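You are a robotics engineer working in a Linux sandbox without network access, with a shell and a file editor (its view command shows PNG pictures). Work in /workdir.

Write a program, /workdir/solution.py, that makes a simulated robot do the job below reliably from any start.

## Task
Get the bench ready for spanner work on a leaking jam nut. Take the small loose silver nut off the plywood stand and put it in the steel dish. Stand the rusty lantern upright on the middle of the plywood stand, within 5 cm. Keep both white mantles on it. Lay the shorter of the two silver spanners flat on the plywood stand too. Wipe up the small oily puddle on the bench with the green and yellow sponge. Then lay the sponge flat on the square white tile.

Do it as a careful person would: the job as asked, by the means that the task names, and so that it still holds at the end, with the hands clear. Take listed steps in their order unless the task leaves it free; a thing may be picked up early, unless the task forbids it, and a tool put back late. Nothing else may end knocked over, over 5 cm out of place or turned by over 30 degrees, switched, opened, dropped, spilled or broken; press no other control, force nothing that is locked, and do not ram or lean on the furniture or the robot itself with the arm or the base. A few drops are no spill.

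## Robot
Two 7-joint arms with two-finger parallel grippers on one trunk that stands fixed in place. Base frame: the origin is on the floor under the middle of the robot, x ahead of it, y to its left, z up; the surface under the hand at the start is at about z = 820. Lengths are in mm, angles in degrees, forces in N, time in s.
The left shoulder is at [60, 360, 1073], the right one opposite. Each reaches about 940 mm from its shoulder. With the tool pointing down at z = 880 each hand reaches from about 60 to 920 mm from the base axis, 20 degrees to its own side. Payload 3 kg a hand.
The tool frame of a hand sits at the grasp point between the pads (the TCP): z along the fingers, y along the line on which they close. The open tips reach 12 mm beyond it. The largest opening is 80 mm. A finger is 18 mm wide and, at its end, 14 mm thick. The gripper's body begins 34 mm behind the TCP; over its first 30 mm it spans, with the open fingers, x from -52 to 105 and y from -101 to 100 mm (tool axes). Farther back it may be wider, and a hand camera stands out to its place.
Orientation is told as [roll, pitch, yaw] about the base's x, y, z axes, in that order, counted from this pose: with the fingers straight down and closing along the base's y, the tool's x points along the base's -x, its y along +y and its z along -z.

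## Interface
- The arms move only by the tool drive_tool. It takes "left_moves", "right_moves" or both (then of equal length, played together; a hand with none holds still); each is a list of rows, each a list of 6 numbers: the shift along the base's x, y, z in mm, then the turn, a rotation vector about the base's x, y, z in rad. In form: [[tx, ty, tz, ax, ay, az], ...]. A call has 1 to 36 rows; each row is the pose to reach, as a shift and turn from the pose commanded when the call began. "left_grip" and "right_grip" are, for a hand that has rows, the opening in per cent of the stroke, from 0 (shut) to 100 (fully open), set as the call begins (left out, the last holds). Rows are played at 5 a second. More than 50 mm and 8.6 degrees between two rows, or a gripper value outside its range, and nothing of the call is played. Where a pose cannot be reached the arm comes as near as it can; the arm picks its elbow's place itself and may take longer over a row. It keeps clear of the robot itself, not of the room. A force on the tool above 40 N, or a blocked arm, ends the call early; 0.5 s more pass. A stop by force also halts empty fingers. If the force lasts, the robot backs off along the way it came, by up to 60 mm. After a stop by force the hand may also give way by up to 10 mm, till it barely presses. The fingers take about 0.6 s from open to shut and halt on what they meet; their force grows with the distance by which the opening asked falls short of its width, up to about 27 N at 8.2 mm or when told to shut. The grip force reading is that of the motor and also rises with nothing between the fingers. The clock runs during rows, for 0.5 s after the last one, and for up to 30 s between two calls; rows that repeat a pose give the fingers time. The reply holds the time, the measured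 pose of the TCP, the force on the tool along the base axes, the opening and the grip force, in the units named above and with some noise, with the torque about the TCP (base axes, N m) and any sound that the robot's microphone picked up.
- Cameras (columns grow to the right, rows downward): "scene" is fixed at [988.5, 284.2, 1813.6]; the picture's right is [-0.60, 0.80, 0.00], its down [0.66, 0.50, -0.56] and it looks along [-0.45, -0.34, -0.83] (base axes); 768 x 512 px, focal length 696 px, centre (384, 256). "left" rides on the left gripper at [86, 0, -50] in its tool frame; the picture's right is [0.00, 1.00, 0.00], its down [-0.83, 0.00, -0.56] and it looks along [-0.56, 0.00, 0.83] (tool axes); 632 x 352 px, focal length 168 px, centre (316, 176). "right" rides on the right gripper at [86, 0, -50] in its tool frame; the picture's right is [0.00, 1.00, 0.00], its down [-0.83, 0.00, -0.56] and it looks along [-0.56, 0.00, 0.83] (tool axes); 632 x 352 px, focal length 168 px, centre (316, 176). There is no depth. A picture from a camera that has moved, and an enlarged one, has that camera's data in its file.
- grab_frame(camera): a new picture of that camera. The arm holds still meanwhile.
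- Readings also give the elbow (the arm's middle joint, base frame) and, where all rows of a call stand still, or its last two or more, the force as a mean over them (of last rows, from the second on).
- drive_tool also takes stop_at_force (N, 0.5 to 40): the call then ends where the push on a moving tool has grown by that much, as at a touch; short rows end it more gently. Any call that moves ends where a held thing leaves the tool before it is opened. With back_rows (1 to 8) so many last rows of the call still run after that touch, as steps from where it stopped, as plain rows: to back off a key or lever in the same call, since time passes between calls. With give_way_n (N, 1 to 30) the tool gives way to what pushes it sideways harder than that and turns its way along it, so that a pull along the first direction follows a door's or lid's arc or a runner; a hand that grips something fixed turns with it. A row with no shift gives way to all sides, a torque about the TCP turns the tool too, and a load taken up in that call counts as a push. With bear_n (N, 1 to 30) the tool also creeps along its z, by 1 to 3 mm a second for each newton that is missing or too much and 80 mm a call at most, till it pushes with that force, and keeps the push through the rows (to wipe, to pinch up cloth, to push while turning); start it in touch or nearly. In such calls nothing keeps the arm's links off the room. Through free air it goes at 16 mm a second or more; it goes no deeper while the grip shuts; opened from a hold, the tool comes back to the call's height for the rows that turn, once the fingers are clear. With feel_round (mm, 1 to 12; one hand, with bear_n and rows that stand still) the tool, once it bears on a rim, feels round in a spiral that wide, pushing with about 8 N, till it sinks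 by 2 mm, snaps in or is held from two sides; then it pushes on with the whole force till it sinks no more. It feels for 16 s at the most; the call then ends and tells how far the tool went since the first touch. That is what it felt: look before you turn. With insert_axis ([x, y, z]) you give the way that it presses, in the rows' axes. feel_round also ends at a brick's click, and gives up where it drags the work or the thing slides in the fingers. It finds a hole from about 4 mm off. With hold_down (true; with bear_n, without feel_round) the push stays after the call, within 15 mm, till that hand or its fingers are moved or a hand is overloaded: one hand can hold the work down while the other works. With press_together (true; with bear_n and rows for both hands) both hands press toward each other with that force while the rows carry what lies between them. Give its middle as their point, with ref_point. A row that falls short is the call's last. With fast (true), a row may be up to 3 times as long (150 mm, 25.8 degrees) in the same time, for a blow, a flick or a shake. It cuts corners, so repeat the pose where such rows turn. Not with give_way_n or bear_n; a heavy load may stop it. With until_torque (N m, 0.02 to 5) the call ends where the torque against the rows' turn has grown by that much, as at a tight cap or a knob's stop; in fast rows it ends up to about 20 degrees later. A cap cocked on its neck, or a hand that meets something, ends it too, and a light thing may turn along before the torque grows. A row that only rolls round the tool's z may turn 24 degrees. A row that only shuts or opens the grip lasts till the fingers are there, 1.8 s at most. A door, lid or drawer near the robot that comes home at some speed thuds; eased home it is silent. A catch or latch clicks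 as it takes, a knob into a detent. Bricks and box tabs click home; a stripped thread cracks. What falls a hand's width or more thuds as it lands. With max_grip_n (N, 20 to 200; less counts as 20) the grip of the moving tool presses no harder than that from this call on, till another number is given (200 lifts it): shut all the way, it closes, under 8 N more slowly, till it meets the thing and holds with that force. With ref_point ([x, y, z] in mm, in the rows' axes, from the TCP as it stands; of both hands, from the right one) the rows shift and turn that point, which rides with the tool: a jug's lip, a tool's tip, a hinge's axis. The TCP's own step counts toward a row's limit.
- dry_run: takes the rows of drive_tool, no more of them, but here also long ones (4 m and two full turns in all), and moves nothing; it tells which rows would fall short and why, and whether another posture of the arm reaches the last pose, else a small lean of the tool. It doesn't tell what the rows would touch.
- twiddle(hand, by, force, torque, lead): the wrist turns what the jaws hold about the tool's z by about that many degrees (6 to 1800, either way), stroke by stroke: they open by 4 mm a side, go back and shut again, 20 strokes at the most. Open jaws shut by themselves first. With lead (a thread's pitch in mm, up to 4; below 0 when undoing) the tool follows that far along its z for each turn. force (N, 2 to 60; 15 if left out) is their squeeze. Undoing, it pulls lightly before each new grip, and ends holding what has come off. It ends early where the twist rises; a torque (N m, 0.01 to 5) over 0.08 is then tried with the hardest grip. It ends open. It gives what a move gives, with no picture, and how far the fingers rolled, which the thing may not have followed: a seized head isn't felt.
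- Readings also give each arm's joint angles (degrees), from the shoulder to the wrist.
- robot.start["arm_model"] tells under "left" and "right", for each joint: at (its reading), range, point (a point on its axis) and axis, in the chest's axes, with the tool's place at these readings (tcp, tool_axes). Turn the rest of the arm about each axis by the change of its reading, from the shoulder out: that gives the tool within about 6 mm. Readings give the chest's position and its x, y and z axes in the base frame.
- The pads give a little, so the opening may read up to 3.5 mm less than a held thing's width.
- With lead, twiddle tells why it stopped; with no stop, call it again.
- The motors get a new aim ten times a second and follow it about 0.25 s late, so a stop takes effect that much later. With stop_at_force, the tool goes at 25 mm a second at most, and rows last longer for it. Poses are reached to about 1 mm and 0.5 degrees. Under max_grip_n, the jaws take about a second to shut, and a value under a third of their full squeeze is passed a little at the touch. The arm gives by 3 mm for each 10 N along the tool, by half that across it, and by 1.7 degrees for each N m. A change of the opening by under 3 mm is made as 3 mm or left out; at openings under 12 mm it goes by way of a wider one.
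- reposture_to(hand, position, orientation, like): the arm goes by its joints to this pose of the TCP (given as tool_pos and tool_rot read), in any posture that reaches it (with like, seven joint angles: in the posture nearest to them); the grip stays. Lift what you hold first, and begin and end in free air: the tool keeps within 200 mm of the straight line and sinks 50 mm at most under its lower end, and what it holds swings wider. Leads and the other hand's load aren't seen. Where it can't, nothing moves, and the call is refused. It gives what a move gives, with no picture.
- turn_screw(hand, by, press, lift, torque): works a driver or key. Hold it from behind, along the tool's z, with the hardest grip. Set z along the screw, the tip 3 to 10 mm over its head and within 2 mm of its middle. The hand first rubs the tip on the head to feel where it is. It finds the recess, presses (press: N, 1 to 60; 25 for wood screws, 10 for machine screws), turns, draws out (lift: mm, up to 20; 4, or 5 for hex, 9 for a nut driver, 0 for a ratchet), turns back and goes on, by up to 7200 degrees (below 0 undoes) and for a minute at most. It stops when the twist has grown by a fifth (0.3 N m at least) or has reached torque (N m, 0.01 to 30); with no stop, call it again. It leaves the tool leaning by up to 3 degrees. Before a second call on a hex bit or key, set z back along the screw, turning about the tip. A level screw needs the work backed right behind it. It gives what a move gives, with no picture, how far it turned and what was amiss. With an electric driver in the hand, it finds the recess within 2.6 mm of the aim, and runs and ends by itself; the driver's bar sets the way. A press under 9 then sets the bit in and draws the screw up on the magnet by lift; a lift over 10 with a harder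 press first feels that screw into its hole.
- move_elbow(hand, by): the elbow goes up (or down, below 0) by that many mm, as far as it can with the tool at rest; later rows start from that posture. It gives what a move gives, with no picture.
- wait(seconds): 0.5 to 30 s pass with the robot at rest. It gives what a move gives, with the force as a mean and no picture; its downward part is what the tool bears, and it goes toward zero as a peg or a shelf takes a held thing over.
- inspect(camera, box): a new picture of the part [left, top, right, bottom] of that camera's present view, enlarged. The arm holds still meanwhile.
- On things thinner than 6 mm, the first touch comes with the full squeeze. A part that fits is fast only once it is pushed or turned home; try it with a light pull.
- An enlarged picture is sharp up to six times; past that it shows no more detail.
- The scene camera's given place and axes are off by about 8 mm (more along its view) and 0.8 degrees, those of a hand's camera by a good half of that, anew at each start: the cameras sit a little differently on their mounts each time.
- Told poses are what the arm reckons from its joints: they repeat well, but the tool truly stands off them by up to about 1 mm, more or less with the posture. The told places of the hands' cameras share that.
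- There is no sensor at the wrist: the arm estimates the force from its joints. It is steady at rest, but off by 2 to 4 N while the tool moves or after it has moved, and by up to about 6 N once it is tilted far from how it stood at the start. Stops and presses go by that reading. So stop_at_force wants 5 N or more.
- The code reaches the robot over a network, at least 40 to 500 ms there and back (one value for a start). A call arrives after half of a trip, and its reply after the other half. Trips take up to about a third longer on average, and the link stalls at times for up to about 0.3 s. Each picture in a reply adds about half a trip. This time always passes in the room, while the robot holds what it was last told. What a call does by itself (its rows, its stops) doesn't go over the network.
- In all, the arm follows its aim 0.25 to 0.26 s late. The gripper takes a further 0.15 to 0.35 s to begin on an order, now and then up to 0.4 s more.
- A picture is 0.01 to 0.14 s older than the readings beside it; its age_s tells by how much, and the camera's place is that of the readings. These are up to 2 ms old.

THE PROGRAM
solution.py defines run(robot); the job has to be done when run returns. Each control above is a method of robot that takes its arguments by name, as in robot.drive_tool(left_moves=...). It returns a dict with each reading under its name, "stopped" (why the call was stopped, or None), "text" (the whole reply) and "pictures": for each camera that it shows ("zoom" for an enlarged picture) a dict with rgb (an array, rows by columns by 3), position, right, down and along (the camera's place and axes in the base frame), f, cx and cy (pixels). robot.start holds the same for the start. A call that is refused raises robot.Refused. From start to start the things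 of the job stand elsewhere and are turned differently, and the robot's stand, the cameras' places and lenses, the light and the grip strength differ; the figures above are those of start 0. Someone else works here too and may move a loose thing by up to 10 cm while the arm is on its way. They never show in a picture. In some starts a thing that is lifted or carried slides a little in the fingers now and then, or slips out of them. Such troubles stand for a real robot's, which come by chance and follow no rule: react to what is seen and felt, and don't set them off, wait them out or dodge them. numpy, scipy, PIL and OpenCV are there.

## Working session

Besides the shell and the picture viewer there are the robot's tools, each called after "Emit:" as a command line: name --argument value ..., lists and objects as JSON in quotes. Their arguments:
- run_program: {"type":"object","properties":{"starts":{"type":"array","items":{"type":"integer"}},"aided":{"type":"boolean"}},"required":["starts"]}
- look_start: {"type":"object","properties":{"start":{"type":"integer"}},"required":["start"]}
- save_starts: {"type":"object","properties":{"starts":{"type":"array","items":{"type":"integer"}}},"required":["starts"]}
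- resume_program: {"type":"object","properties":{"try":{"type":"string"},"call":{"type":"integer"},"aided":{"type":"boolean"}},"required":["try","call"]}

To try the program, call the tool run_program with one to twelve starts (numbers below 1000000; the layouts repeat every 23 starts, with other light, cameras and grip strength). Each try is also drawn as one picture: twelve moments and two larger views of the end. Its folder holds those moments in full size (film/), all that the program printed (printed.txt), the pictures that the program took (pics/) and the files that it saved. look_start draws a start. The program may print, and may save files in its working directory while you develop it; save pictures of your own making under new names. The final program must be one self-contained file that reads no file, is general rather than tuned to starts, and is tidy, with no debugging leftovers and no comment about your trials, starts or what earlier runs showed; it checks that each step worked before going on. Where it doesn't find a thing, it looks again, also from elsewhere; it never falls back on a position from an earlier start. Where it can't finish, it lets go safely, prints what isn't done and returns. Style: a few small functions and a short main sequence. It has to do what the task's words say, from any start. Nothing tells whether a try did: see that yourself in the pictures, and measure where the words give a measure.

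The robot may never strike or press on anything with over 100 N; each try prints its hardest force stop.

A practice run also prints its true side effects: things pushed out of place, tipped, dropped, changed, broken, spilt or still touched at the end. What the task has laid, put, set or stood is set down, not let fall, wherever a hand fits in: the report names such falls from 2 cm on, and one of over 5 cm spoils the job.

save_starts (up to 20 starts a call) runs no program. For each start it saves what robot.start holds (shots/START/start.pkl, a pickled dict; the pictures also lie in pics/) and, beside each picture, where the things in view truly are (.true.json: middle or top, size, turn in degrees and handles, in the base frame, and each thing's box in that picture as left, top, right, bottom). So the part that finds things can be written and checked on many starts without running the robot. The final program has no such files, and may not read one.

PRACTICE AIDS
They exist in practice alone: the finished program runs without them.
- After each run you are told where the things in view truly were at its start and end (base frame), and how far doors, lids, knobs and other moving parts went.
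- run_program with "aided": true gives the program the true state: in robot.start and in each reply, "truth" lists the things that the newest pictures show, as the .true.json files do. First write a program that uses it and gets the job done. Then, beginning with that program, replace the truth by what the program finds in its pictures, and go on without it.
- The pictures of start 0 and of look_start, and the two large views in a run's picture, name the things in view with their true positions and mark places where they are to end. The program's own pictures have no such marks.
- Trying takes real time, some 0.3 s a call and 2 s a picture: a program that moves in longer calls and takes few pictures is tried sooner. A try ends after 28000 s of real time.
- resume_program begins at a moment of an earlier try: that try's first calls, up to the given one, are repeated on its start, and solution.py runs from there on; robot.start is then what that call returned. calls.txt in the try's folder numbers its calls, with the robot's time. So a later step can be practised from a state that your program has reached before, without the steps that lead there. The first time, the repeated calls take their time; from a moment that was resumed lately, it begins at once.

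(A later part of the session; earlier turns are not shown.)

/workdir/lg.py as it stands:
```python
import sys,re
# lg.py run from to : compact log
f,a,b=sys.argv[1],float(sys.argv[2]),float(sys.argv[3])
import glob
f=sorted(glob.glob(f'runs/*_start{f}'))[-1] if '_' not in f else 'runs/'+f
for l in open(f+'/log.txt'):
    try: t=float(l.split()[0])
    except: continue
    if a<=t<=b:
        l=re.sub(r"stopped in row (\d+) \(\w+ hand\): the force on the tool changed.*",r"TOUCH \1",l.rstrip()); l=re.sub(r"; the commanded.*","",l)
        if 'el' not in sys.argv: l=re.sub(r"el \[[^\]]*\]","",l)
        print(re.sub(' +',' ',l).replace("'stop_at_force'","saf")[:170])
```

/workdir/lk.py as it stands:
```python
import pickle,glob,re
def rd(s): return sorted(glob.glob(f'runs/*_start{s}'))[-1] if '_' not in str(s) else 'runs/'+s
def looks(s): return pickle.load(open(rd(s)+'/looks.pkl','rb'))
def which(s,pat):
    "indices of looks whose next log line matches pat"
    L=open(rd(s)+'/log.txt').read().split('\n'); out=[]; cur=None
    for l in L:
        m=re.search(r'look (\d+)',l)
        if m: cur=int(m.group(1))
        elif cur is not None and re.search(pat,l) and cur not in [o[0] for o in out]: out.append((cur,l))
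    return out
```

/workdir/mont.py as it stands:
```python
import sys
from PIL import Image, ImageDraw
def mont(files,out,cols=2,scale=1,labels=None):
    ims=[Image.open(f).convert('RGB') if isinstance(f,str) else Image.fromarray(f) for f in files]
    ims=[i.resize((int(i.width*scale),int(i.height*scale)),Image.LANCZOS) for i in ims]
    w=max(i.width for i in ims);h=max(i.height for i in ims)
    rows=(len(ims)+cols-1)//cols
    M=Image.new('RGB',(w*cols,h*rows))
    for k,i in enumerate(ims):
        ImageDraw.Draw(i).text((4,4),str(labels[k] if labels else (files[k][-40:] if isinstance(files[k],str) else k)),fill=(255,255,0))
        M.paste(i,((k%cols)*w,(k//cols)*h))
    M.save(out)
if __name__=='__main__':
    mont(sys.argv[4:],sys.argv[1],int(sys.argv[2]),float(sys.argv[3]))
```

Emit:
run_program --starts '[208,209,210,211,212,213,214,215,216,217,218,219]'

```text
start 208: the program ran to its end; ended at 245 s after 116 calls; force stops 0; side effects: none; picture: runs/018_start208/film.png
truly, at the start (base frame, mm): hood nut middle [786.0, 157.0, 890.0], turned -30.0 degrees; steel parts dish middle [353.0, -271.0, 841.0], turned -109.0 degrees; pressure lantern middle [440.0, 300.0, 987.0], turned -90.0 degrees; plywood work stand top [700.0, 81.0, 885.0], turned -84.0 degrees; five-sixteenths spanner middle [361.0, 32.0, 822.0], turned -162.0 degrees; sponge middle [298.0, 142.0, 836.0]; glue drip tile middle [833.0, -281.0, 823.0], turned -92.0 degrees; lantern mantle middle [451.0, 281.0, 1023.0], turned -90.0 degrees; lantern mantle middle [451.0, 324.0, 1024.0], turned -90.0 degrees; looped generator tube middle [430.0, 296.0, 1004.0], turned -90.0 degrees; generator jam nut middle [442.0, 294.0, 958.0], turned to 0.0 degrees (shut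 0.0, open 1440.0); lantern bail middle [470.0, 258.0, 938.0], turned to -0.0 degrees (shut 0.0, open 160.0); fuel valve wheel middle [454.0, 224.0, 924.0], turned to 0.0 degrees (shut 0.0, open 180.0); filler cap middle [363.0, 297.0, 903.0], turned -90.0 degrees
truly, at the end (base frame, mm): hood nut middle [355.0, -272.0, 839.0], turned -53.0 degrees; steel parts dish middle [353.0, -271.0, 841.0], turned -109.0 degrees; pressure lantern middle [703.0, 98.0, 1052.0], turned -90.0 degrees; plywood work stand top [700.0, 81.0, 885.0], turned -84.0 degrees; five-sixteenths spanner middle [663.0, -44.0, 887.0], turned -144.0 degrees; sponge middle [837.0, -281.0, 842.0]; glue drip tile middle [833.0, -281.0, 823.0], turned -92.0 degrees
truly, parts that move: generator jam nut turns from 0 (shut) to 1440 (open) degrees: 0 at the start, 0 to 0 on the way, 0 at the end; lantern bail turns from 0 (shut) to 160 (open) degrees: -0 at the start, -0 to -0 on the way, -0 at the end; fuel valve wheel turns from 0 (shut) to 180 (open) degrees: 0 at the start, 0 to 0 on the way, 0 at the end; right mantle holder turns from 0 (shut) to 8 (open) degrees: 0 at the start, 0 to 0 on the way, 0 at the end; cable tie tail turns from 0 (shut) to -80 (open) degrees: -0 at the start, -0 to -0 on the way, -0 at the end; glue gun trigger turns from 0 (shut) to 16 (open) degrees: -0 at the start, -0 to -0 on the way, -0 at the end; stove case handle turns from 0 (shut) to 90 (open) degrees: -0 at the start, -0 to -0 on the way, -0 at the end; pump plunger slides from 0 (shut) to 90 (open) mm: 0 at the start, 0 to 0 on the way, 0 at the end
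The job is done.

start 209: the program ran to its end; ended at 255 s after 113 calls; force stops 0; side effects: hood nut was dropped, not set down; hood nut was let fall 12 cm into its place; picture: runs/018_start209/film.png
truly, at the start (base frame, mm): hood nut middle [747.0, 121.0, 890.0], turned -119.0 degrees; steel parts dish middle [443.0, -231.0, 841.0], turned 72.0 degrees; pressure lantern middle [440.0, 300.0, 987.0], turned -90.0 degrees; plywood work stand top [700.0, 81.0, 885.0], turned -84.0 degrees; five-sixteenths spanner middle [479.0, -15.0, 822.0], turned 88.0 degrees; sponge middle [324.0, -36.0, 836.0]; glue drip tile middle [801.0, -250.0, 823.0], turned 163.0 degrees; lantern mantle middle [451.0, 281.0, 1023.0], turned -90.0 degrees; lantern mantle middle [451.0, 324.0, 1024.0], turned -90.0 degrees; looped generator tube middle [430.0, 296.0, 1004.0], turned -90.0 degrees; lantern bail middle [470.0, 258.0, 938.0], turned to -0.0 degrees (shut 0.0, open 160.0); fuel valve wheel middle [454.0, 224.0, 924.0], turned to 0.0 degrees (shut 0.0, open 180.0); filler cap middle [363.0, 297.0, 903.0], turned -90.0 degrees; lighter trigger middle [624.0, -309.0, 829.0], slid to -0.0 (shut 0.0, open 9.0); long gas lighter middle [636.0, -333.0, 829.0], turned -90.0 degrees; pump plunger middle [580.0, -300.0, 830.0], slid to 0.0 (shut 0.0, open 90.0)
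truly, at the end (base frame, mm): hood nut middle [443.0, -230.0, 839.0], turned -51.0 degrees; steel parts dish middle [443.0, -231.0, 841.0], turned 72.0 degrees; pressure lantern middle [702.0, 100.0, 1052.0], turned -90.0 degrees; plywood work stand top [700.0, 81.0, 885.0], turned -84.0 degrees; five-sixteenths spanner middle [677.0, -26.0, 887.0], turned 37.0 degrees; sponge middle [802.0, -249.0, 842.0]; glue drip tile middle [801.0, -250.0, 823.0], turned 163.0 degrees
truly, parts that move: lantern bail turns from 0 (shut) to 160 (open) degrees: -0 at the start, -0 to 6.8 on the way, -0 at the end; fuel valve wheel turns from 0 (shut) to 180 (open) degrees: 0 at the start, 0 to 0 on the way, 0 at the end; lighter trigger slides from 0 (shut) to 9 (open) mm: -0 at the start, -0 to -0 on the way, -0 at the end; pump plunger slides from 0 (shut) to 90 (open) mm: 0 at the start, 0 to 0 on the way, 0 at the end; right mantle holder turns from 0 (shut) to 8 (open) degrees: 0 at the start, 0 to 0 on the way, 0 at the end; cable tie tail turns from 0 (shut) to -80 (open) degrees: -0 at the start, -0 to -0 on the way, -0 at the end; glue gun trigger turns from 0 (shut) to 16 (open) degrees: -0 at the start, -0 to -0 on the way, -0 at the end; stove case handle turns from 0 (shut) to 90 (open) degrees: -0 at the start, -0 to -0 on the way, -0 at the end
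Setback: stopped in row 21 (right hand): the held thing left the tool; the commanded pose is now the measured one
The job is done.

start 210: the program ran to its end; ended at 262 s after 141 calls; force stops 0; side effects: none; picture: runs/018_start210/film.png
truly, at the start (base frame, mm): hood nut middle [710.0, 41.0, 890.0], turned 155.0 degrees; steel parts dish middle [471.0, -313.0, 841.0], turned -162.0 degrees; pressure lantern middle [490.0, 250.0, 987.0], turned -90.0 degrees; plywood work stand top [750.0, 31.0, 885.0], turned -84.0 degrees; five-sixteenths spanner middle [464.0, -144.0, 822.0], turned -55.0 degrees; sponge middle [363.0, -28.0, 836.0]; glue drip tile middle [785.0, -284.0, 823.0], turned 86.0 degrees; left mantle holder middle [501.0, 272.0, 1047.0], turned to 0.0 degrees (shut 0.0, open 8.0); right mantle holder middle [501.0, 229.0, 1047.0], turned to 0.0 degrees (shut 0.0, open 8.0); lantern mantle middle [501.0, 231.0, 1023.0], turned -90.0 degrees; lantern mantle middle [501.0, 274.0, 1024.0], turned -90.0 degrees; looped generator tube middle [480.0, 246.0, 1004.0], turned -90.0 degrees; generator jam nut middle [492.0, 243.0, 958.0], turned to 0.0 degrees (shut 0.0, open 1440.0); lantern bail middle [520.0, 208.0, 938.0], turned to -0.0 degrees (shut 0.0, open 160.0); fuel valve wheel middle [504.0, 174.0, 924.0], turned to 0.0 degrees (shut 0.0, open 180.0); filler cap middle [413.0, 247.0, 903.0], turned -90.0 degrees
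truly, at the end (base frame, mm): hood nut middle [473.0, -312.0, 842.0], turned 8.0 degrees; steel parts dish middle [471.0, -313.0, 841.0], turned -162.0 degrees; pressure lantern middle [744.0, 51.0, 1052.0], turned -87.0 degrees; plywood work stand top [750.0, 31.0, 885.0], turned -84.0 degrees; five-sixteenths spanner middle [713.0, -94.0, 887.0], turned 33.0 degrees; sponge middle [787.0, -285.0, 842.0]; glue drip tile middle [785.0, -284.0, 823.0], turned 86.0 degrees
truly, parts that move: left mantle holder turns from 0 (shut) to 8 (open) degrees: 0 at the start, 0 to 0 on the way, 0 at the end; right mantle holder turns from 0 (shut) to 8 (open) degrees: 0 at the start, 0 to 0 on the way, 0 at the end; generator jam nut turns from 0 (shut) to 1440 (open) degrees: 0 at the start, 0 to 0 on the way, 0 at the end; lantern bail turns from 0 (shut) to 160 (open) degrees: -0 at the start, -0 to -0 on the way, -0 at the end; fuel valve wheel turns from 0 (shut) to 180 (open) degrees: 0 at the start, 0 to 0 on the way, 0 at the end; cable tie tail turns from 0 (shut) to -80 (open) degrees: -0 at the start, -0 to -0 on the way, -0 at the end; glue gun trigger turns from 0 (shut) to 16 (open) degrees: -0 at the start, -0 to -0 on the way, -0 at the end; stove case handle turns from 0 (shut) to 90 (open) degrees: -0 at the start, -0 to -0 on the way, -0 at the end
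Setback: stopped in row 9 (right hand): the held thing left the tool; the commanded pose is now the measured one
Setback: the fingers missed the spanner
The job is done.

start 211: the program ran to its end; ended at 252 s after 129 calls; force stops 0; side effects: none; picture: runs/018_start211/film.png
truly, at the start (base frame, mm): hood nut middle [686.0, 81.0, 890.0], turned 18.0 degrees; steel parts dish middle [450.0, -360.0, 841.0], turned 146.0 degrees; pressure lantern middle [490.0, 200.0, 987.0], turned -90.0 degrees; plywood work stand top [750.0, -19.0, 885.0], turned -84.0 degrees; five-sixteenths spanner middle [398.0, -112.0, 822.0], turned 94.0 degrees; sponge middle [400.0, 27.0, 836.0]; glue drip tile middle [823.0, -338.0, 823.0], turned 150.0 degrees; right mantle holder middle [501.0, 179.0, 1047.0], turned to 0.0 degrees (shut 0.0, open 8.0); left mantle holder middle [501.0, 222.0, 1047.0], turned to 0.0 degrees (shut 0.0, open 8.0); lantern mantle middle [501.0, 181.0, 1023.0], turned -90.0 degrees; lantern mantle middle [501.0, 224.0, 1024.0], turned -90.0 degrees; looped generator tube middle [480.0, 196.0, 1004.0], turned -90.0 degrees; lantern bail middle [520.0, 158.0, 938.0], turned to -0.0 degrees (shut 0.0, open 160.0); fuel valve wheel middle [504.0, 124.0, 924.0], turned to 0.0 degrees (shut 0.0, open 180.0); filler cap middle [413.0, 197.0, 903.0], turned -90.0 degrees; hard foam pad middle [780.0, 222.0, 840.0], turned -90.0 degrees
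truly, at the end (base frame, mm): hood nut middle [451.0, -361.0, 839.0], turned -10.0 degrees; steel parts dish middle [450.0, -360.0, 841.0], turned 146.0 degrees; pressure lantern middle [744.0, 3.0, 1052.0], turned -89.0 degrees; plywood work stand top [750.0, -19.0, 885.0], turned -84.0 degrees; five-sixteenths spanner middle [707.0, -139.0, 887.0], turned 37.0 degrees; sponge middle [823.0, -339.0, 842.0]; glue drip tile middle [823.0, -338.0, 823.0], turned 151.0 degrees
truly, parts that move: right mantle holder turns from 0 (shut) to 8 (open) degrees: 0 at the start, 0 to 0 on the way, 0 at the end; left mantle holder turns from 0 (shut) to 8 (open) degrees: 0 at the start, 0 to 0 on the way, 0 at the end; lantern bail turns from 0 (shut) to 160 (open) degrees: -0 at the start, -0 to -0 on the way, -0 at the end; fuel valve wheel turns from 0 (shut) to 180 (open) degrees: 0 at the start, 0 to 0 on the way, 0 at the end; pump plunger slides from 0 (shut) to 90 (open) mm: 0 at the start, 0 to 0 on the way, 0 at the end; lighter trigger slides from 0 (shut) to 9 (open) mm: -0 at the start, -0 to -0 on the way, -0 at the end; generator jam nut turns from 0 (shut) to 1440 (open) degrees: 0 at the start, 0 to 0 on the way, 0 at the end; cable tie tail turns from 0 (shut) to -80 (open) degrees: -0 at the start, -0 to -0 on the way, -0 at the end
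Setback: the lantern has slid in the fingers
Setback: the lantern has slid in the fingers
The job is done.

start 212: the program ran to its end; ended at 193 s after 96 calls; force stops 0; side effects: none; picture: runs/018_start212/film.png
truly, at the start (base frame, mm): hood nut middle [667.0, 151.0, 890.0], turned -53.0 degrees; steel parts dish middle [465.0, -349.0, 841.0], turned -141.0 degrees; pressure lantern middle [490.0, 300.0, 987.0], turned -90.0 degrees; plywood work stand top [750.0, 81.0, 885.0], turned -84.0 degrees; five-sixteenths spanner middle [435.0, -39.0, 822.0], turned 142.0 degrees; sponge middle [363.0, 77.0, 836.0]; glue drip tile middle [806.0, -236.0, 823.0], turned -24.0 degrees; right mantle holder middle [501.0, 279.0, 1047.0], turned to 0.0 degrees (shut 0.0, open 8.0); left mantle holder middle [501.0, 322.0, 1047.0], turned to 0.0 degrees (shut 0.0, open 8.0); lantern mantle middle [501.0, 281.0, 1023.0], turned -90.0 degrees; lantern mantle middle [501.0, 324.0, 1024.0], turned -90.0 degrees; looped generator tube middle [480.0, 296.0, 1004.0], turned -90.0 degrees; lantern bail middle [520.0, 258.0, 938.0], turned to -0.0 degrees (shut 0.0, open 160.0); fuel valve wheel middle [504.0, 224.0, 924.0], turned to 0.0 degrees (shut 0.0, open 180.0); filler cap middle [413.0, 297.0, 903.0], turned -90.0 degrees; hard foam pad middle [780.0, 322.0, 840.0], turned -90.0 degrees
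truly, at the end (base frame, mm): hood nut middle [463.0, -350.0, 839.0], turned -89.0 degrees; steel parts dish middle [465.0, -349.0, 841.0], turned -141.0 degrees; pressure lantern middle [750.0, 107.0, 1052.0], turned -90.0 degrees; plywood work stand top [750.0, 81.0, 885.0], turned -84.0 degrees; five-sixteenths spanner middle [707.0, -35.0, 887.0], turned -140.0 degrees; sponge middle [807.0, -235.0, 842.0]; glue drip tile middle [806.0, -236.0, 823.0], turned -24.0 degrees
truly, parts that move: right mantle holder turns from 0 (shut) to 8 (open) degrees: 0 at the start, 0 to 0 on the way, 0 at the end; left mantle holder turns from 0 (shut) to 8 (open) degrees: 0 at the start, 0 to 0 on the way, 0 at the end; lantern bail turns from 0 (shut) to 160 (open) degrees: -0 at the start, -0 to -0 on the way, -0 at the end; fuel valve wheel turns from 0 (shut) to 180 (open) degrees: 0 at the start, 0 to 0 on the way, 0 at the end; generator jam nut turns from 0 (shut) to 1440 (open) degrees: 0 at the start, 0 to 0 on the way, 0 at the end; pump plunger slides from 0 (shut) to 90 (open) mm: 0 at the start, 0 to 0 on the way, 0 at the end; lighter trigger slides from 0 (shut) to 9 (open) mm: -0 at the start, -0 to -0 on the way, -0 at the end; cable tie tail turns from 0 (shut) to -80 (open) degrees: -0 at the start, -0 to -0 on the way, -0 at the end
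The job is done.

start 213: the program ran to its end; ended at 188 s after 95 calls; force stops 0; side effects: none; picture: runs/018_start213/film.png
truly, at the start (base frame, mm): hood nut middle [817.0, 13.0, 890.0], turned 12.0 degrees; steel parts dish middle [458.0, -303.0, 841.0], turned 39.0 degrees; pressure lantern middle [490.0, 250.0, 987.0], turned -90.0 degrees; plywood work stand top [750.0, 31.0, 885.0], turned -84.0 degrees; five-sixteenths spanner middle [394.0, -113.0, 822.0], turned -160.0 degrees; sponge middle [369.0, 14.0, 836.0]; glue drip tile middle [831.0, -271.0, 823.0], turned -76.0 degrees; right mantle holder middle [501.0, 229.0, 1047.0], turned to 0.0 degrees (shut 0.0, open 8.0); left mantle holder middle [501.0, 272.0, 1047.0], turned to 0.0 degrees (shut 0.0, open 8.0); lantern mantle middle [501.0, 231.0, 1023.0], turned -90.0 degrees; lantern mantle middle [501.0, 274.0, 1024.0], turned -90.0 degrees; looped generator tube middle [480.0, 246.0, 1004.0], turned -90.0 degrees; generator jam nut middle [492.0, 243.0, 958.0], turned to 0.0 degrees (shut 0.0, open 1440.0); lantern bail middle [520.0, 208.0, 938.0], turned to -0.0 degrees (shut 0.0, open 160.0); fuel valve wheel middle [504.0, 174.0, 924.0], turned to 0.0 degrees (shut 0.0, open 180.0); filler cap middle [413.0, 247.0, 903.0], turned -90.0 degrees
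truly, at the end (base frame, mm): hood nut middle [456.0, -304.0, 839.0], turned -5.0 degrees; steel parts dish middle [458.0, -303.0, 841.0], turned 39.0 degrees; pressure lantern middle [744.0, 54.0, 1052.0], turned -90.0 degrees; plywood work stand top [750.0, 31.0, 885.0], turned -84.0 degrees; five-sixteenths spanner middle [707.0, -89.0, 887.0], turned -143.0 degrees; sponge middle [831.0, -271.0, 842.0]; glue drip tile middle [831.0, -271.0, 823.0], turned -76.0 degrees
truly, parts that move: right mantle holder turns from 0 (shut) to 8 (open) degrees: 0 at the start, 0 to 0 on the way, 0 at the end; left mantle holder turns from 0 (shut) to 8 (open) degrees: 0 at the start, 0 to 0 on the way, 0 at the end; generator jam nut turns from 0 (shut) to 1440 (open) degrees: 0 at the start, 0 to 0 on the way, 0 at the end; lantern bail turns from 0 (shut) to 160 (open) degrees: -0 at the start, -0 to -0 on the way, -0 at the end; fuel valve wheel turns from 0 (shut) to 180 (open) degrees: 0 at the start, 0 to 0 on the way, 0 at the end; glue gun trigger turns from 0 (shut) to 16 (open) degrees: -0 at the start, -0 to -0 on the way, -0 at the end; stove case handle turns from 0 (shut) to 90 (open) degrees: -0 at the start, -0 to -0 on the way, -0 at the end; pump plunger slides from 0 (shut) to 90 (open) mm: 0 at the start, 0 to 0 on the way, 0 at the end
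The job is done.

start 214: the program ran to its end; ended at 213 s after 94 calls; force stops 0; side effects: none; picture: runs/018_start214/film.png
truly, at the start (base frame, mm): hood nut middle [705.0, 10.0, 890.0], turned 58.0 degrees; steel parts dish middle [375.0, -292.0, 841.0], turned -122.0 degrees; pressure lantern middle [440.0, 250.0, 987.0], turned -90.0 degrees; plywood work stand top [700.0, 31.0, 885.0], turned -84.0 degrees; five-sixteenths spanner middle [315.0, -91.0, 822.0], turned 135.0 degrees; sponge middle [309.0, 54.0, 836.0]; glue drip tile middle [728.0, -246.0, 823.0], turned 10.0 degrees; right mantle holder middle [451.0, 229.0, 1047.0], turned to 0.0 degrees (shut 0.0, open 8.0); left mantle holder middle [451.0, 272.0, 1047.0], turned to 0.0 degrees (shut 0.0, open 8.0); lantern mantle middle [451.0, 231.0, 1023.0], turned -90.0 degrees; lantern mantle middle [451.0, 274.0, 1024.0], turned -90.0 degrees; looped generator tube middle [430.0, 246.0, 1004.0], turned -90.0 degrees; generator jam nut middle [442.0, 244.0, 958.0], turned to 0.0 degrees (shut 0.0, open 1440.0); lantern bail middle [470.0, 208.0, 938.0], turned to -0.0 degrees (shut 0.0, open 160.0); fuel valve wheel middle [454.0, 174.0, 924.0], turned to 0.0 degrees (shut 0.0, open 180.0); filler cap middle [363.0, 247.0, 903.0], turned -90.0 degrees
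truly, at the end (base frame, mm): hood nut middle [376.0, -293.0, 839.0], turned 40.0 degrees; steel parts dish middle [375.0, -292.0, 841.0], turned -122.0 degrees; pressure lantern middle [700.0, 56.0, 1052.0], turned -90.0 degrees; plywood work stand top [700.0, 31.0, 885.0], turned -84.0 degrees; five-sixteenths spanner middle [662.0, -90.0, 887.0], turned -143.0 degrees; sponge middle [729.0, -244.0, 842.0]; glue drip tile middle [728.0, -246.0, 823.0], turned 10.0 degrees
truly, parts that move: right mantle holder turns from 0 (shut) to 8 (open) degrees: 0 at the start, 0 to 0 on the way, 0 at the end; left mantle holder turns from 0 (shut) to 8 (open) degrees: 0 at the start, 0 to 0 on the way, 0 at the end; generator jam nut turns from 0 (shut) to 1440 (open) degrees: 0 at the start, 0 to 0 on the way, 0 at the end; lantern bail turns from 0 (shut) to 160 (open) degrees: -0 at the start, -0 to -0 on the way, -0 at the end; fuel valve wheel turns from 0 (shut) to 180 (open) degrees: 0 at the start, 0 to 0 on the way, 0 at the end; cable tie tail turns from 0 (shut) to -80 (open) degrees: -0 at the start, -0 to -0 on the way, -0 at the end; glue gun trigger turns from 0 (shut) to 16 (open) degrees: -0 at the start, -0 to -0 on the way, -0 at the end; pump plunger slides from 0 (shut) to 90 (open) mm: 0 at the start, 0 to 0 on the way, 0 at the end
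The job is done.

start 215: the program ran to its end; ended at 378 s after 166 calls; force stops 0; side effects: none; picture: runs/018_start215/film.png
truly, at the start (base frame, mm): hood nut middle [709.0, 77.0, 890.0], turned 142.0 degrees; steel parts dish middle [428.0, -299.0, 841.0], turned -158.0 degrees; pressure lantern middle [490.0, 250.0, 987.0], turned -90.0 degrees; plywood work stand top [750.0, 31.0, 885.0], turned -84.0 degrees; five-sixteenths spanner middle [360.0, -106.0, 822.0], turned 90.0 degrees; sponge middle [501.0, -72.0, 836.0]; glue drip tile middle [806.0, -273.0, 823.0], turned 49.0 degrees; right mantle holder middle [501.0, 229.0, 1047.0], turned to 0.0 degrees (shut 0.0, open 8.0); left mantle holder middle [501.0, 272.0, 1047.0], turned to 0.0 degrees (shut 0.0, open 8.0); lantern mantle middle [501.0, 231.0, 1023.0], turned -90.0 degrees; lantern mantle middle [501.0, 274.0, 1024.0], turned -90.0 degrees; looped generator tube middle [480.0, 246.0, 1004.0], turned -90.0 degrees; lantern bail middle [520.0, 208.0, 938.0], turned to -0.0 degrees (shut 0.0, open 160.0); fuel valve wheel middle [504.0, 174.0, 924.0], turned to 0.0 degrees (shut 0.0, open 180.0); filler cap middle [413.0, 247.0, 903.0], turned -90.0 degrees; hard foam pad middle [780.0, 272.0, 840.0], turned -90.0 degrees
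truly, at the end (base frame, mm): hood nut middle [429.0, -292.0, 839.0], turned 121.0 degrees; steel parts dish middle [428.0, -299.0, 841.0], turned -158.0 degrees; pressure lantern middle [740.0, 60.0, 1052.0], turned -89.0 degrees; plywood work stand top [750.0, 31.0, 885.0], turned -84.0 degrees; five-sixteenths spanner middle [708.0, -78.0, 887.0], turned 36.0 degrees; sponge middle [801.0, -272.0, 842.0]; glue drip tile middle [806.0, -273.0, 823.0], turned 49.0 degrees
truly, parts that move: right mantle holder turns from 0 (shut) to 8 (open) degrees: 0 at the start, 0 to 0 on the way, 0 at the end; left mantle holder turns from 0 (shut) to 8 (open) degrees: 0 at the start, 0 to 0 on the way, 0 at the end; lantern bail turns from 0 (shut) to 160 (open) degrees: -0 at the start, -0 to -0 on the way, -0 at the end; fuel valve wheel turns from 0 (shut) to 180 (open) degrees: 0 at the start, 0 to 0 on the way, 0 at the end; generator jam nut turns from 0 (shut) to 1440 (open) degrees: 0 at the start, 0 to 0 on the way, 0 at the end; cable tie tail turns from 0 (shut) to -80 (open) degrees: -0 at the start, -0 to -0 on the way, -0 at the end; glue gun trigger turns from 0 (shut) to 16 (open) degrees: -0 at the start, -0 to -0 on the way, -0 at the end; pump plunger slides from 0 (shut) to 90 (open) mm: 0 at the start, 0 to 0 on the way, 0 at the end
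Not done: lay the sponge on the tile

start 216: the program ran to its end; ended at 193 s after 99 calls; force stops 0; side effects: none; picture: runs/018_start216/film.png
truly, at the start (base frame, mm): hood nut middle [815.0, -4.0, 890.0], turned 14.0 degrees; steel parts dish middle [494.0, -296.0, 841.0], turned 149.0 degrees; pressure lantern middle [540.0, 250.0, 987.0], turned -90.0 degrees; plywood work stand top [800.0, 31.0, 885.0], turned -84.0 degrees; five-sixteenths spanner middle [536.0, -52.0, 822.0], turned -130.0 degrees; sponge middle [411.0, 35.0, 836.0]; glue drip tile middle [873.0, -315.0, 823.0], turned -149.0 degrees; lantern mantle middle [551.0, 274.0, 1024.0], turned -90.0 degrees; lantern mantle middle [551.0, 231.0, 1023.0], turned -90.0 degrees; looped generator tube middle [530.0, 246.0, 1004.0], turned -90.0 degrees; lantern bail middle [570.0, 208.0, 938.0], turned to -0.0 degrees (shut 0.0, open 160.0); fuel valve wheel middle [554.0, 174.0, 924.0], turned to 0.0 degrees (shut 0.0, open 180.0); filler cap middle [463.0, 247.0, 903.0], turned -90.0 degrees
truly, at the end (base frame, mm): hood nut middle [492.0, -296.0, 839.0], turned -2.0 degrees; steel parts dish middle [494.0, -296.0, 841.0], turned 149.0 degrees; pressure lantern middle [794.0, 57.0, 1052.0], turned -90.0 degrees; plywood work stand top [800.0, 31.0, 885.0], turned -84.0 degrees; five-sixteenths spanner middle [752.0, -85.0, 887.0], turned -140.0 degrees; sponge middle [874.0, -314.0, 842.0]; glue drip tile middle [873.0, -315.0, 823.0], turned -149.0 degrees
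truly, parts that move: lantern bail turns from 0 (shut) to 160 (open) degrees: -0 at the start, -0 to -0 on the way, -0 at the end; fuel valve wheel turns from 0 (shut) to 180 (open) degrees: 0 at the start, 0 to 0 on the way, 0 at the end; right mantle holder turns from 0 (shut) to 8 (open) degrees: 0 at the start, 0 to 0 on the way, 0 at the end; generator jam nut turns from 0 (shut) to 1440 (open) degrees: 0 at the start, 0 to 0 on the way, 0 at the end; cable tie tail turns from 0 (shut) to -80 (open) degrees: -0 at the start, -0 to -0 on the way, -0 at the end; glue gun trigger turns from 0 (shut) to 16 (open) degrees: -0 at the start, -0 to -0 on the way, -0 at the end; pump plunger slides from 0 (shut) to 90 (open) mm: 0 at the start, 0 to 0 on the way, 0 at the end; lighter trigger slides from 0 (shut) to 9 (open) mm: -0 at the start, -0 to -0 on the way, -0 at the end
The job is done.

start 217: the program ran to its end; ended at 246 s after 111 calls; force stops 0; side effects: none; picture: runs/018_start217/film.png
truly, at the start (base frame, mm): hood nut middle [758.0, 140.0, 890.0], turned 83.0 degrees; steel parts dish middle [412.0, -335.0, 841.0], turned 151.0 degrees; pressure lantern middle [440.0, 300.0, 987.0], turned -90.0 degrees; plywood work stand top [700.0, 81.0, 885.0], turned -84.0 degrees; five-sixteenths spanner middle [306.0, -67.0, 822.0], turned 103.0 degrees; sponge middle [344.0, 70.0, 836.0]; glue drip tile middle [815.0, -236.0, 823.0], turned -169.0 degrees; right mantle holder middle [451.0, 279.0, 1047.0], turned to 0.0 degrees (shut 0.0, open 8.0); lantern mantle middle [451.0, 281.0, 1023.0], turned -90.0 degrees; lantern mantle middle [451.0, 324.0, 1024.0], turned -90.0 degrees; lantern bail middle [470.0, 258.0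, 938.0], turned to -0.0 degrees (shut 0.0, open 160.0); fuel valve wheel middle [454.0, 224.0, 924.0], turned to 0.0 degrees (shut 0.0, open 180.0); brass hand pump middle [580.0, -230.0, 830.0], turned 90.0 degrees; pump plunger middle [580.0, -300.0, 830.0], slid to 0.0 (shut 0.0, open 90.0); long gas lighter middle [636.0, -333.0, 829.0], turned -90.0 degrees; lighter trigger middle [624.0, -309.0, 829.0], slid to -0.0 (shut 0.0, open 9.0)
truly, at the end (base frame, mm): hood nut middle [413.0, -336.0, 839.0], turned 54.0 degrees; steel parts dish middle [412.0, -335.0, 841.0], turned 151.0 degrees; pressure lantern middle [693.0, 100.0, 1052.0], turned -90.0 degrees; plywood work stand top [700.0, 81.0, 885.0], turned -84.0 degrees; five-sixteenths spanner middle [656.0, -40.0, 887.0], turned 36.0 degrees; sponge middle [816.0, -237.0, 842.0]; glue drip tile middle [815.0, -236.0, 823.0], turned -169.0 degrees
truly, parts that move: right mantle holder turns from 0 (shut) to 8 (open) degrees: 0 at the start, 0 to 0 on the way, 0 at the end; lantern bail turns from 0 (shut) to 160 (open) degrees: -0 at the start, -0 to -0 on the way, -0 at the end; fuel valve wheel turns from 0 (shut) to 180 (open) degrees: 0 at the start, 0 to 0 on the way, 0 at the end; pump plunger slides from 0 (shut) to 90 (open) mm: 0 at the start, 0 to 0 on the way, 0 at the end; lighter trigger slides from 0 (shut) to 9 (open) mm: -0 at the start, -0 to -0 on the way, -0 at the end; cable tie tail turns from 0 (shut) to -80 (open) degrees: -0 at the start, -0 to -0 on the way, -0 at the end; glue gun trigger turns from 0 (shut) to 16 (open) degrees: -0 at the start, -0 to -0 on the way, -0 at the end; stove case handle turns from 0 (shut) to 90 (open) degrees: -0 at the start, -0 to -0 on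 the way, -0 at the end
Setback: the fingers missed the nut
The job is done.

start 218: the program ran to its end; ended at 251 s after 117 calls; force stops 0; side effects: none; picture: runs/018_start218/film.png
truly, at the start (base frame, mm): hood nut middle [866.0, 94.0, 890.0], turned 28.0 degrees; steel parts dish middle [498.0, -274.0, 841.0], turned -73.0 degrees; pressure lantern middle [540.0, 300.0, 987.0], turned -90.0 degrees; plywood work stand top [800.0, 81.0, 885.0], turned -84.0 degrees; five-sixteenths spanner middle [482.0, -40.0, 822.0], turned -171.0 degrees; sponge middle [434.0, 126.0, 836.0]; glue drip tile middle [838.0, -356.0, 823.0], turned 139.0 degrees; right mantle holder middle [551.0, 279.0, 1047.0], turned to 0.0 degrees (shut 0.0, open 8.0); left mantle holder middle [551.0, 322.0, 1047.0], turned to 0.0 degrees (shut 0.0, open 8.0); lantern mantle middle [551.0, 281.0, 1023.0], turned -90.0 degrees; lantern mantle middle [551.0, 324.0, 1024.0], turned -90.0 degrees; looped generator tube middle [530.0, 296.0, 1004.0], turned -90.0 degrees; lantern bail middle [570.0, 258.0, 938.0], turned to -0.0 degrees (shut 0.0, open 160.0); fuel valve wheel middle [554.0, 224.0, 924.0], turned to 0.0 degrees (shut 0.0, open 180.0); filler cap middle [463.0, 297.0, 903.0], turned -90.0 degrees
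truly, at the end (base frame, mm): hood nut middle [499.0, -272.0, 839.0], turned 2.0 degrees; steel parts dish middle [498.0, -274.0, 841.0], turned -73.0 degrees; pressure lantern middle [800.0, 108.0, 1052.0], turned -90.0 degrees; plywood work stand top [800.0, 81.0, 885.0], turned -84.0 degrees; five-sixteenths spanner middle [760.0, -34.0, 887.0], turned -144.0 degrees; sponge middle [839.0, -356.0, 842.0]; glue drip tile middle [838.0, -356.0, 823.0], turned 139.0 degrees
truly, parts that move: right mantle holder turns from 0 (shut) to 8 (open) degrees: 0 at the start, 0 to 0 on the way, 0 at the end; left mantle holder turns from 0 (shut) to 8 (open) degrees: 0 at the start, 0 to 0 on the way, 0 at the end; lantern bail turns from 0 (shut) to 160 (open) degrees: -0 at the start, -0 to -0 on the way, -0 at the end; fuel valve wheel turns from 0 (shut) to 180 (open) degrees: 0 at the start, 0 to 0 on the way, 0 at the end; generator jam nut turns from 0 (shut) to 1440 (open) degrees: 0 at the start, 0 to 0 on the way, -0 at the end; cable tie tail turns from 0 (shut) to -80 (open) degrees: -0 at the start, -0 to -0 on the way, -0 at the end; glue gun trigger turns from 0 (shut) to 16 (open) degrees: -0 at the start, -0 to -0 on the way, -0 at the end; stove case handle turns from 0 (shut) to 90 (open) degrees: -0 at the start, -0 to -0 on the way, -0 at the end
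The job is done.

start 219: the program ran to its end; ended at 325 s after 146 calls; force stops 0; side effects: none; picture: runs/018_start219/film.png
truly, at the start (base frame, mm): hood nut middle [840.0, -78.0, 890.0], turned 26.0 degrees; steel parts dish middle [470.0, -378.0, 841.0], turned 77.0 degrees; pressure lantern middle [540.0, 200.0, 987.0], turned -90.0 degrees; plywood work stand top [800.0, -19.0, 885.0], turned -84.0 degrees; five-sixteenths spanner middle [515.0, -95.0, 822.0], turned -15.0 degrees; sponge middle [432.0, 59.0, 836.0]; glue drip tile middle [839.0, -345.0, 823.0], turned -75.0 degrees; lantern mantle middle [551.0, 181.0, 1023.0], turned -90.0 degrees; lantern mantle middle [551.0, 224.0, 1024.0], turned -90.0 degrees; looped generator tube middle [530.0, 196.0, 1004.0], turned -90.0 degrees; generator jam nut middle [542.0, 194.0, 958.0], turned to 0.0 degrees (shut 0.0, open 1440.0); lantern bail middle [570.0, 158.0, 938.0], turned to -0.0 degrees (shut 0.0, open 160.0); fuel valve wheel middle [554.0, 124.0, 924.0], turned to 0.0 degrees (shut 0.0, open 180.0); filler cap middle [463.0, 197.0, 903.0], turned -90.0 degrees; brass hand pump middle [680.0, -330.0, 830.0], turned 90.0 degrees; pump plunger middle [680.0, -400.0, 830.0], slid to 0.0 (shut 0.0, open 90.0)
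truly, at the end (base frame, mm): hood nut middle [464.0, -379.0, 839.0], turned 129.0 degrees; steel parts dish middle [470.0, -378.0, 841.0], turned 77.0 degrees; pressure lantern middle [797.0, 1.0, 1052.0], turned -90.0 degrees; plywood work stand top [800.0, -19.0, 885.0], turned -84.0 degrees; five-sixteenths spanner middle [760.0, -140.0, 887.0], turned 37.0 degrees; sponge middle [840.0, -346.0, 842.0]; glue drip tile middle [839.0, -345.0, 823.0], turned -75.0 degrees
truly, parts that move: generator jam nut turns from 0 (shut) to 1440 (open) degrees: 0 at the start, 0 to 0 on the way, 0 at the end; lantern bail turns from 0 (shut) to 160 (open) degrees: -0 at the start, -0 to -0 on the way, -0 at the end; fuel valve wheel turns from 0 (shut) to 180 (open) degrees: 0 at the start, 0 to 0 on the way, 0 at the end; pump plunger slides from 0 (shut) to 90 (open) mm: 0 at the start, 0 to 0 on the way, 0 at the end; right mantle holder turns from 0 (shut) to 8 (open) degrees: 0 at the start, 0 to 0 on the way, 0 at the end; cable tie tail turns from 0 (shut) to -80 (open) degrees: -0 at the start, -0 to -0 on the way, -0 at the end; glue gun trigger turns from 0 (shut) to 16 (open) degrees: -0 at the start, -0 to -0 on the way, -0 at the end; stove case handle turns from 0 (shut) to 90 (open) degrees: -0 at the start, -0 to -0 on the way, -0 at the end
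Setback: stopped in row 6 (right hand): the held thing left the tool; the commanded pose is now the measured one
Setback: stopped in row 6 (right hand): the held thing left the tool; the commanded pose is now the measured one
Setback: stopped in row 5 (right hand): the held thing left the tool; the commanded pose is now the measured one
The job is done.
```

```bash
cd /workdir && python lg.py 219 0 130 | grep "see_nut\|grip': 0\|left the\|TOUCH" | cut -c1-130 | head -24; echo; python lg.py 210 0 100 | grep "see_nut\|grip': 0\|left the\|TOUCH" | cut -c1-130| head -9; echo; python lg.py 209 60 260 | grep "TOUCH\|choose\|see_spanner\|grip': 0" | cut -c1-130 | head -34; python lg.py 215 190 240 | grep "see_\|sponge_is"
python - <<'EOF'
from lk import *
from mont import mont
L=looks(215); i=[k for k,l in which(215,'sponge_is_on_tile')]
M=looks(209); j=which(209,'nut_is_in')[0][0]
N=looks(210); n=which(210,'nut_is_in_dish True')[0][0]
mont([L[i[0]][0]['rgb'],M[j][0]['rgb'],N[n][0]['rgb']],'m.png',3,0.8)
EOF
```

```text
 15.4 see_nut [836.5 -78.7 885.0] yaw 0.0 [] [0.51] 0.1s
 20.6 see_nut [839.0 -79.2 885.0] yaw 0.0 [] [0.55] 0.1s
 30.4 r n22 {saf: 6} [837.7 -80.4 899.2 19.7 9.6] op 39.8 gf 0.1 F [-1.8 -0.5 2.6] TOUCH 22
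 32.7 r n1 {'right_grip': 0.0} [837.7 -79.9 900.8 19.7 10.1] op 14.8 gf 21.1 F [-1.7 -0.2 2.2] 
 36.9 r n22 [790.5 -118.4 963.1 17.0 8.7] op 0.0 gf 17.1 F [-0.5 -0.5 0.7] stopped in row 6 (right hand): the held thing left the 
 36.9 SETBACK stopped in row 6 (right hand): the held thing left the tool
 49.5 see_nut [814.6 -95.6 885.0] yaw 0.0 [] [0.5] 0.1s
 54.5 see_nut [817.9 -98.2 885.0] yaw 0.0 [] [0.58] 0.1s
 63.4 r n21 {saf: 6} [816.5 -99.1 899.0 18.9 9.9] op 40.2 gf 0.1 F [-0.8 -0.1 2.5] TOUCH 20
 66.1 r n1 {'right_grip': 0.0} [816.3 -99.0 900.1 18.9 10.0] op 15.2 gf 20.5 F [-0.9 -0.1 2.2] 
 68.2 r n7 [816.9 -98.4 957.1 18.9 10.0] op 0.0 gf 16.6 F [-1.1 0.2 -1.7] stopped in row 6 (right hand): the held thing left the t
 68.2 SETBACK stopped in row 6 (right hand): the held thing left the tool
 81.4 see_nut [845.6 -85.1 885.0] yaw 0.0 [] [0.43] 0.1s
 86.3 see_nut [850.6 -87.4 885.0] yaw 0.0 [] [0.36] 0.1s
 95.4 r n22 {saf: 6} [848.2 -88.4 900.1 19.2 20.1] op 40.2 gf 0.0 F [-0.8 -0.8 2.2] TOUCH 21
 98.2 r n1 {'right_grip': 0.0} [848.7 -88.7 901.5 19.1 19.9] op 18.3 gf 21.0 F [-0.9 -0.2 1.2] 
 113.7 r n23 {saf: 6} [469.9 -378.6 847.8 -2.9 -0.2] op 16.0 gf 21.2 F [0.3 1.7 -0.4] TOUCH 21

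 12.2 see_nut [706.8 39.1 885.0] yaw 0.0 [] [0.57] 0.1s
 16.0 see_nut [708.3 39.6 885.0] yaw 0.0 [] [0.68] 0.1s
 24.3 r n21 {saf: 6} [709.1 39.5 897.3 31.6 0.1] op 40.0 gf 0.3 F [0.6 -0.7 1.7] TOUCH 21
 26.4 r n1 {'right_grip': 0.0} [709.0 39.3 898.6 31.6 0.1] op 15.6 gf 20.8 F [0.9 -1.3 1.1] 
 30.8 r n20 [615.3 -99.1 970.1 21.8 0.4] op 0.0 gf 15.8 F [1.4 0.1 0.1] stopped in row 9 (right hand): the held thing left the too
 30.8 SETBACK stopped in row 9 (right hand): the held thing left the tool
 40.4 see_nut None [] 0.1s
 40.4 see_nut None [0.13] 0.1s
 40.4 see_nut [221.1 -168.9 820.0] yaw 0.0 [] [0.32 0.39] 0.1s

 60.6 r n22 {saf: 6} [380.8 -146.4 833.6 -36.5 10.2] op 40.1 gf 0.0 F [-0.1 1.6 -0.2] TOUCH 19
 63.1 r n1 {'right_grip': 0.0} [380.4 -146.8 834.7 -36.5 10.1] op 15.1 gf 33.9 F [-1.3 0.6 -0.8] 
 65.4 choose 3 [443.2 -230.4 848.0 18.7 0.0] room 38
 68.9 choose 3 [443.2 -230.4 848.0 18.7 0.0] room 38
 76.6 r n23 {saf: 6} [442.8 -230.2 849.6 18.6 0.2] op 14.9 gf 33.5 F [-1.1 -0.4 -1.0] TOUCH 21
 80.7 choose 3 [443.2 -230.4 848.0 18.7 0.0] room 38
 80.7 choose 3 [443.5 -230.4 848.0 18.7 0.0] room 38
 80.7 choose 1 [448.1 300.9 1112.3 -23.8 45.0] room 178
 87.7 choose 1 [448.1 301.1 1112.3 -23.8 45.0] room 178
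 96.5 l n1 {'left_grip': 0.0} [447.8 300.9 1112.5 -23.6 44.7] op 4.6 gf 33.8 F [-0.8 -1.7 4.1] 
 112.2 l n24 {saf: 6} [708.2 101.5 1178.0 -23.5 45.0] op 4.6 gf 34.0 F [-0.7 0.9 -3.1] TOUCH 24
 116.9 choose 1 [708.5 101.6 1177.3 -23.8 45.0] room 161
 116.9 choose 1 [710.4 101.2 1177.3 -23.8 45.0] room 159
 124.2 see_spanner [478.0 -15.0 820.0] yaw 88.0 [130.0 8.0] [0.92] 1.2s
 124.2 choose 7 [457.0 -42.3 833.0 88.0 0.0] room 9
 130.8 see_spanner [479.4 -14.1 820.0] yaw 87.0 [130.0 8.0] [0.86] 0.4s
 130.8 choose 7 [458.0 -41.0 833.0 87.0 0.0] room 10
 140.7 r n22 {saf: 6} [458.2 -40.9 832.5 86.7 -0.2] op 72.0 gf 0.1 F [-0.9 -0.6 0.1] TOUCH 21
 143.6 r n1 {'right_grip': 0.0} [457.6 -40.8 834.1 86.7 -0.2] op 11.0 gf 33.7 F [-1.0 -1.1 -0.2] 
 145.8 choose 499 [636.5 -55.3 899.0 35.0 0.0] room 23
 157.9 r n23 {saf: 6} [636.8 -55.6 898.9 34.9 0.0] op 11.0 gf 33.7 F [0.5 -0.6 -0.6] TOUCH 23
 162.0 see_spanner [675.9 -26.4 885.0] yaw 35.0 [130.0 8.0] [0.05 0.89] 0.7s
 166.8 choose 6 [324.0 -32.0 842.0 -4.0 0.0] room 32
 172.2 choose 6 [323.2 -35.5 842.0 -4.0 0.0] room 32
 186.9 choose 1 [479.2 123.3 841.0 5.0 0.0] room 31
 190.4 choose 1 [475.8 119.9 841.0 5.0 0.0] room 31
 200.7 r n23 {saf: 6} [472.6 44.2 839.8 5.0 0.3] op 42.0 gf 6.9 F [-0.8 0.8 2.3] TOUCH 23
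 228.6 choose 33 [796.0 -252.0 848.0 -18.0 0.1] room 38
 235.8 choose 33 [800.3 -249.0 848.0 -18.0 0.1] room 38
 198.5 see_puddle None [] 0.0s
 205.0 see_tile [798.4 -275.1 826.0] yaw 49.0 [90.0 90.0] [1.] 0.3s
 218.9 see_sponge [798.3 -269.7 820.0] yaw 49.0 [90.0 60.0] [0.81] 0.2s
 218.9 sponge_is_on_tile False [0.81] 2.7s
 224.1 see_sponge [803.0 -263.0 820.0] yaw 47.0 [90.0 60.0] [0.81] 0.1s
 229.1 see_sponge [798.2 -269.7 820.0] yaw 49.0 [90.0 60.0] [0.82] 0.3s
```

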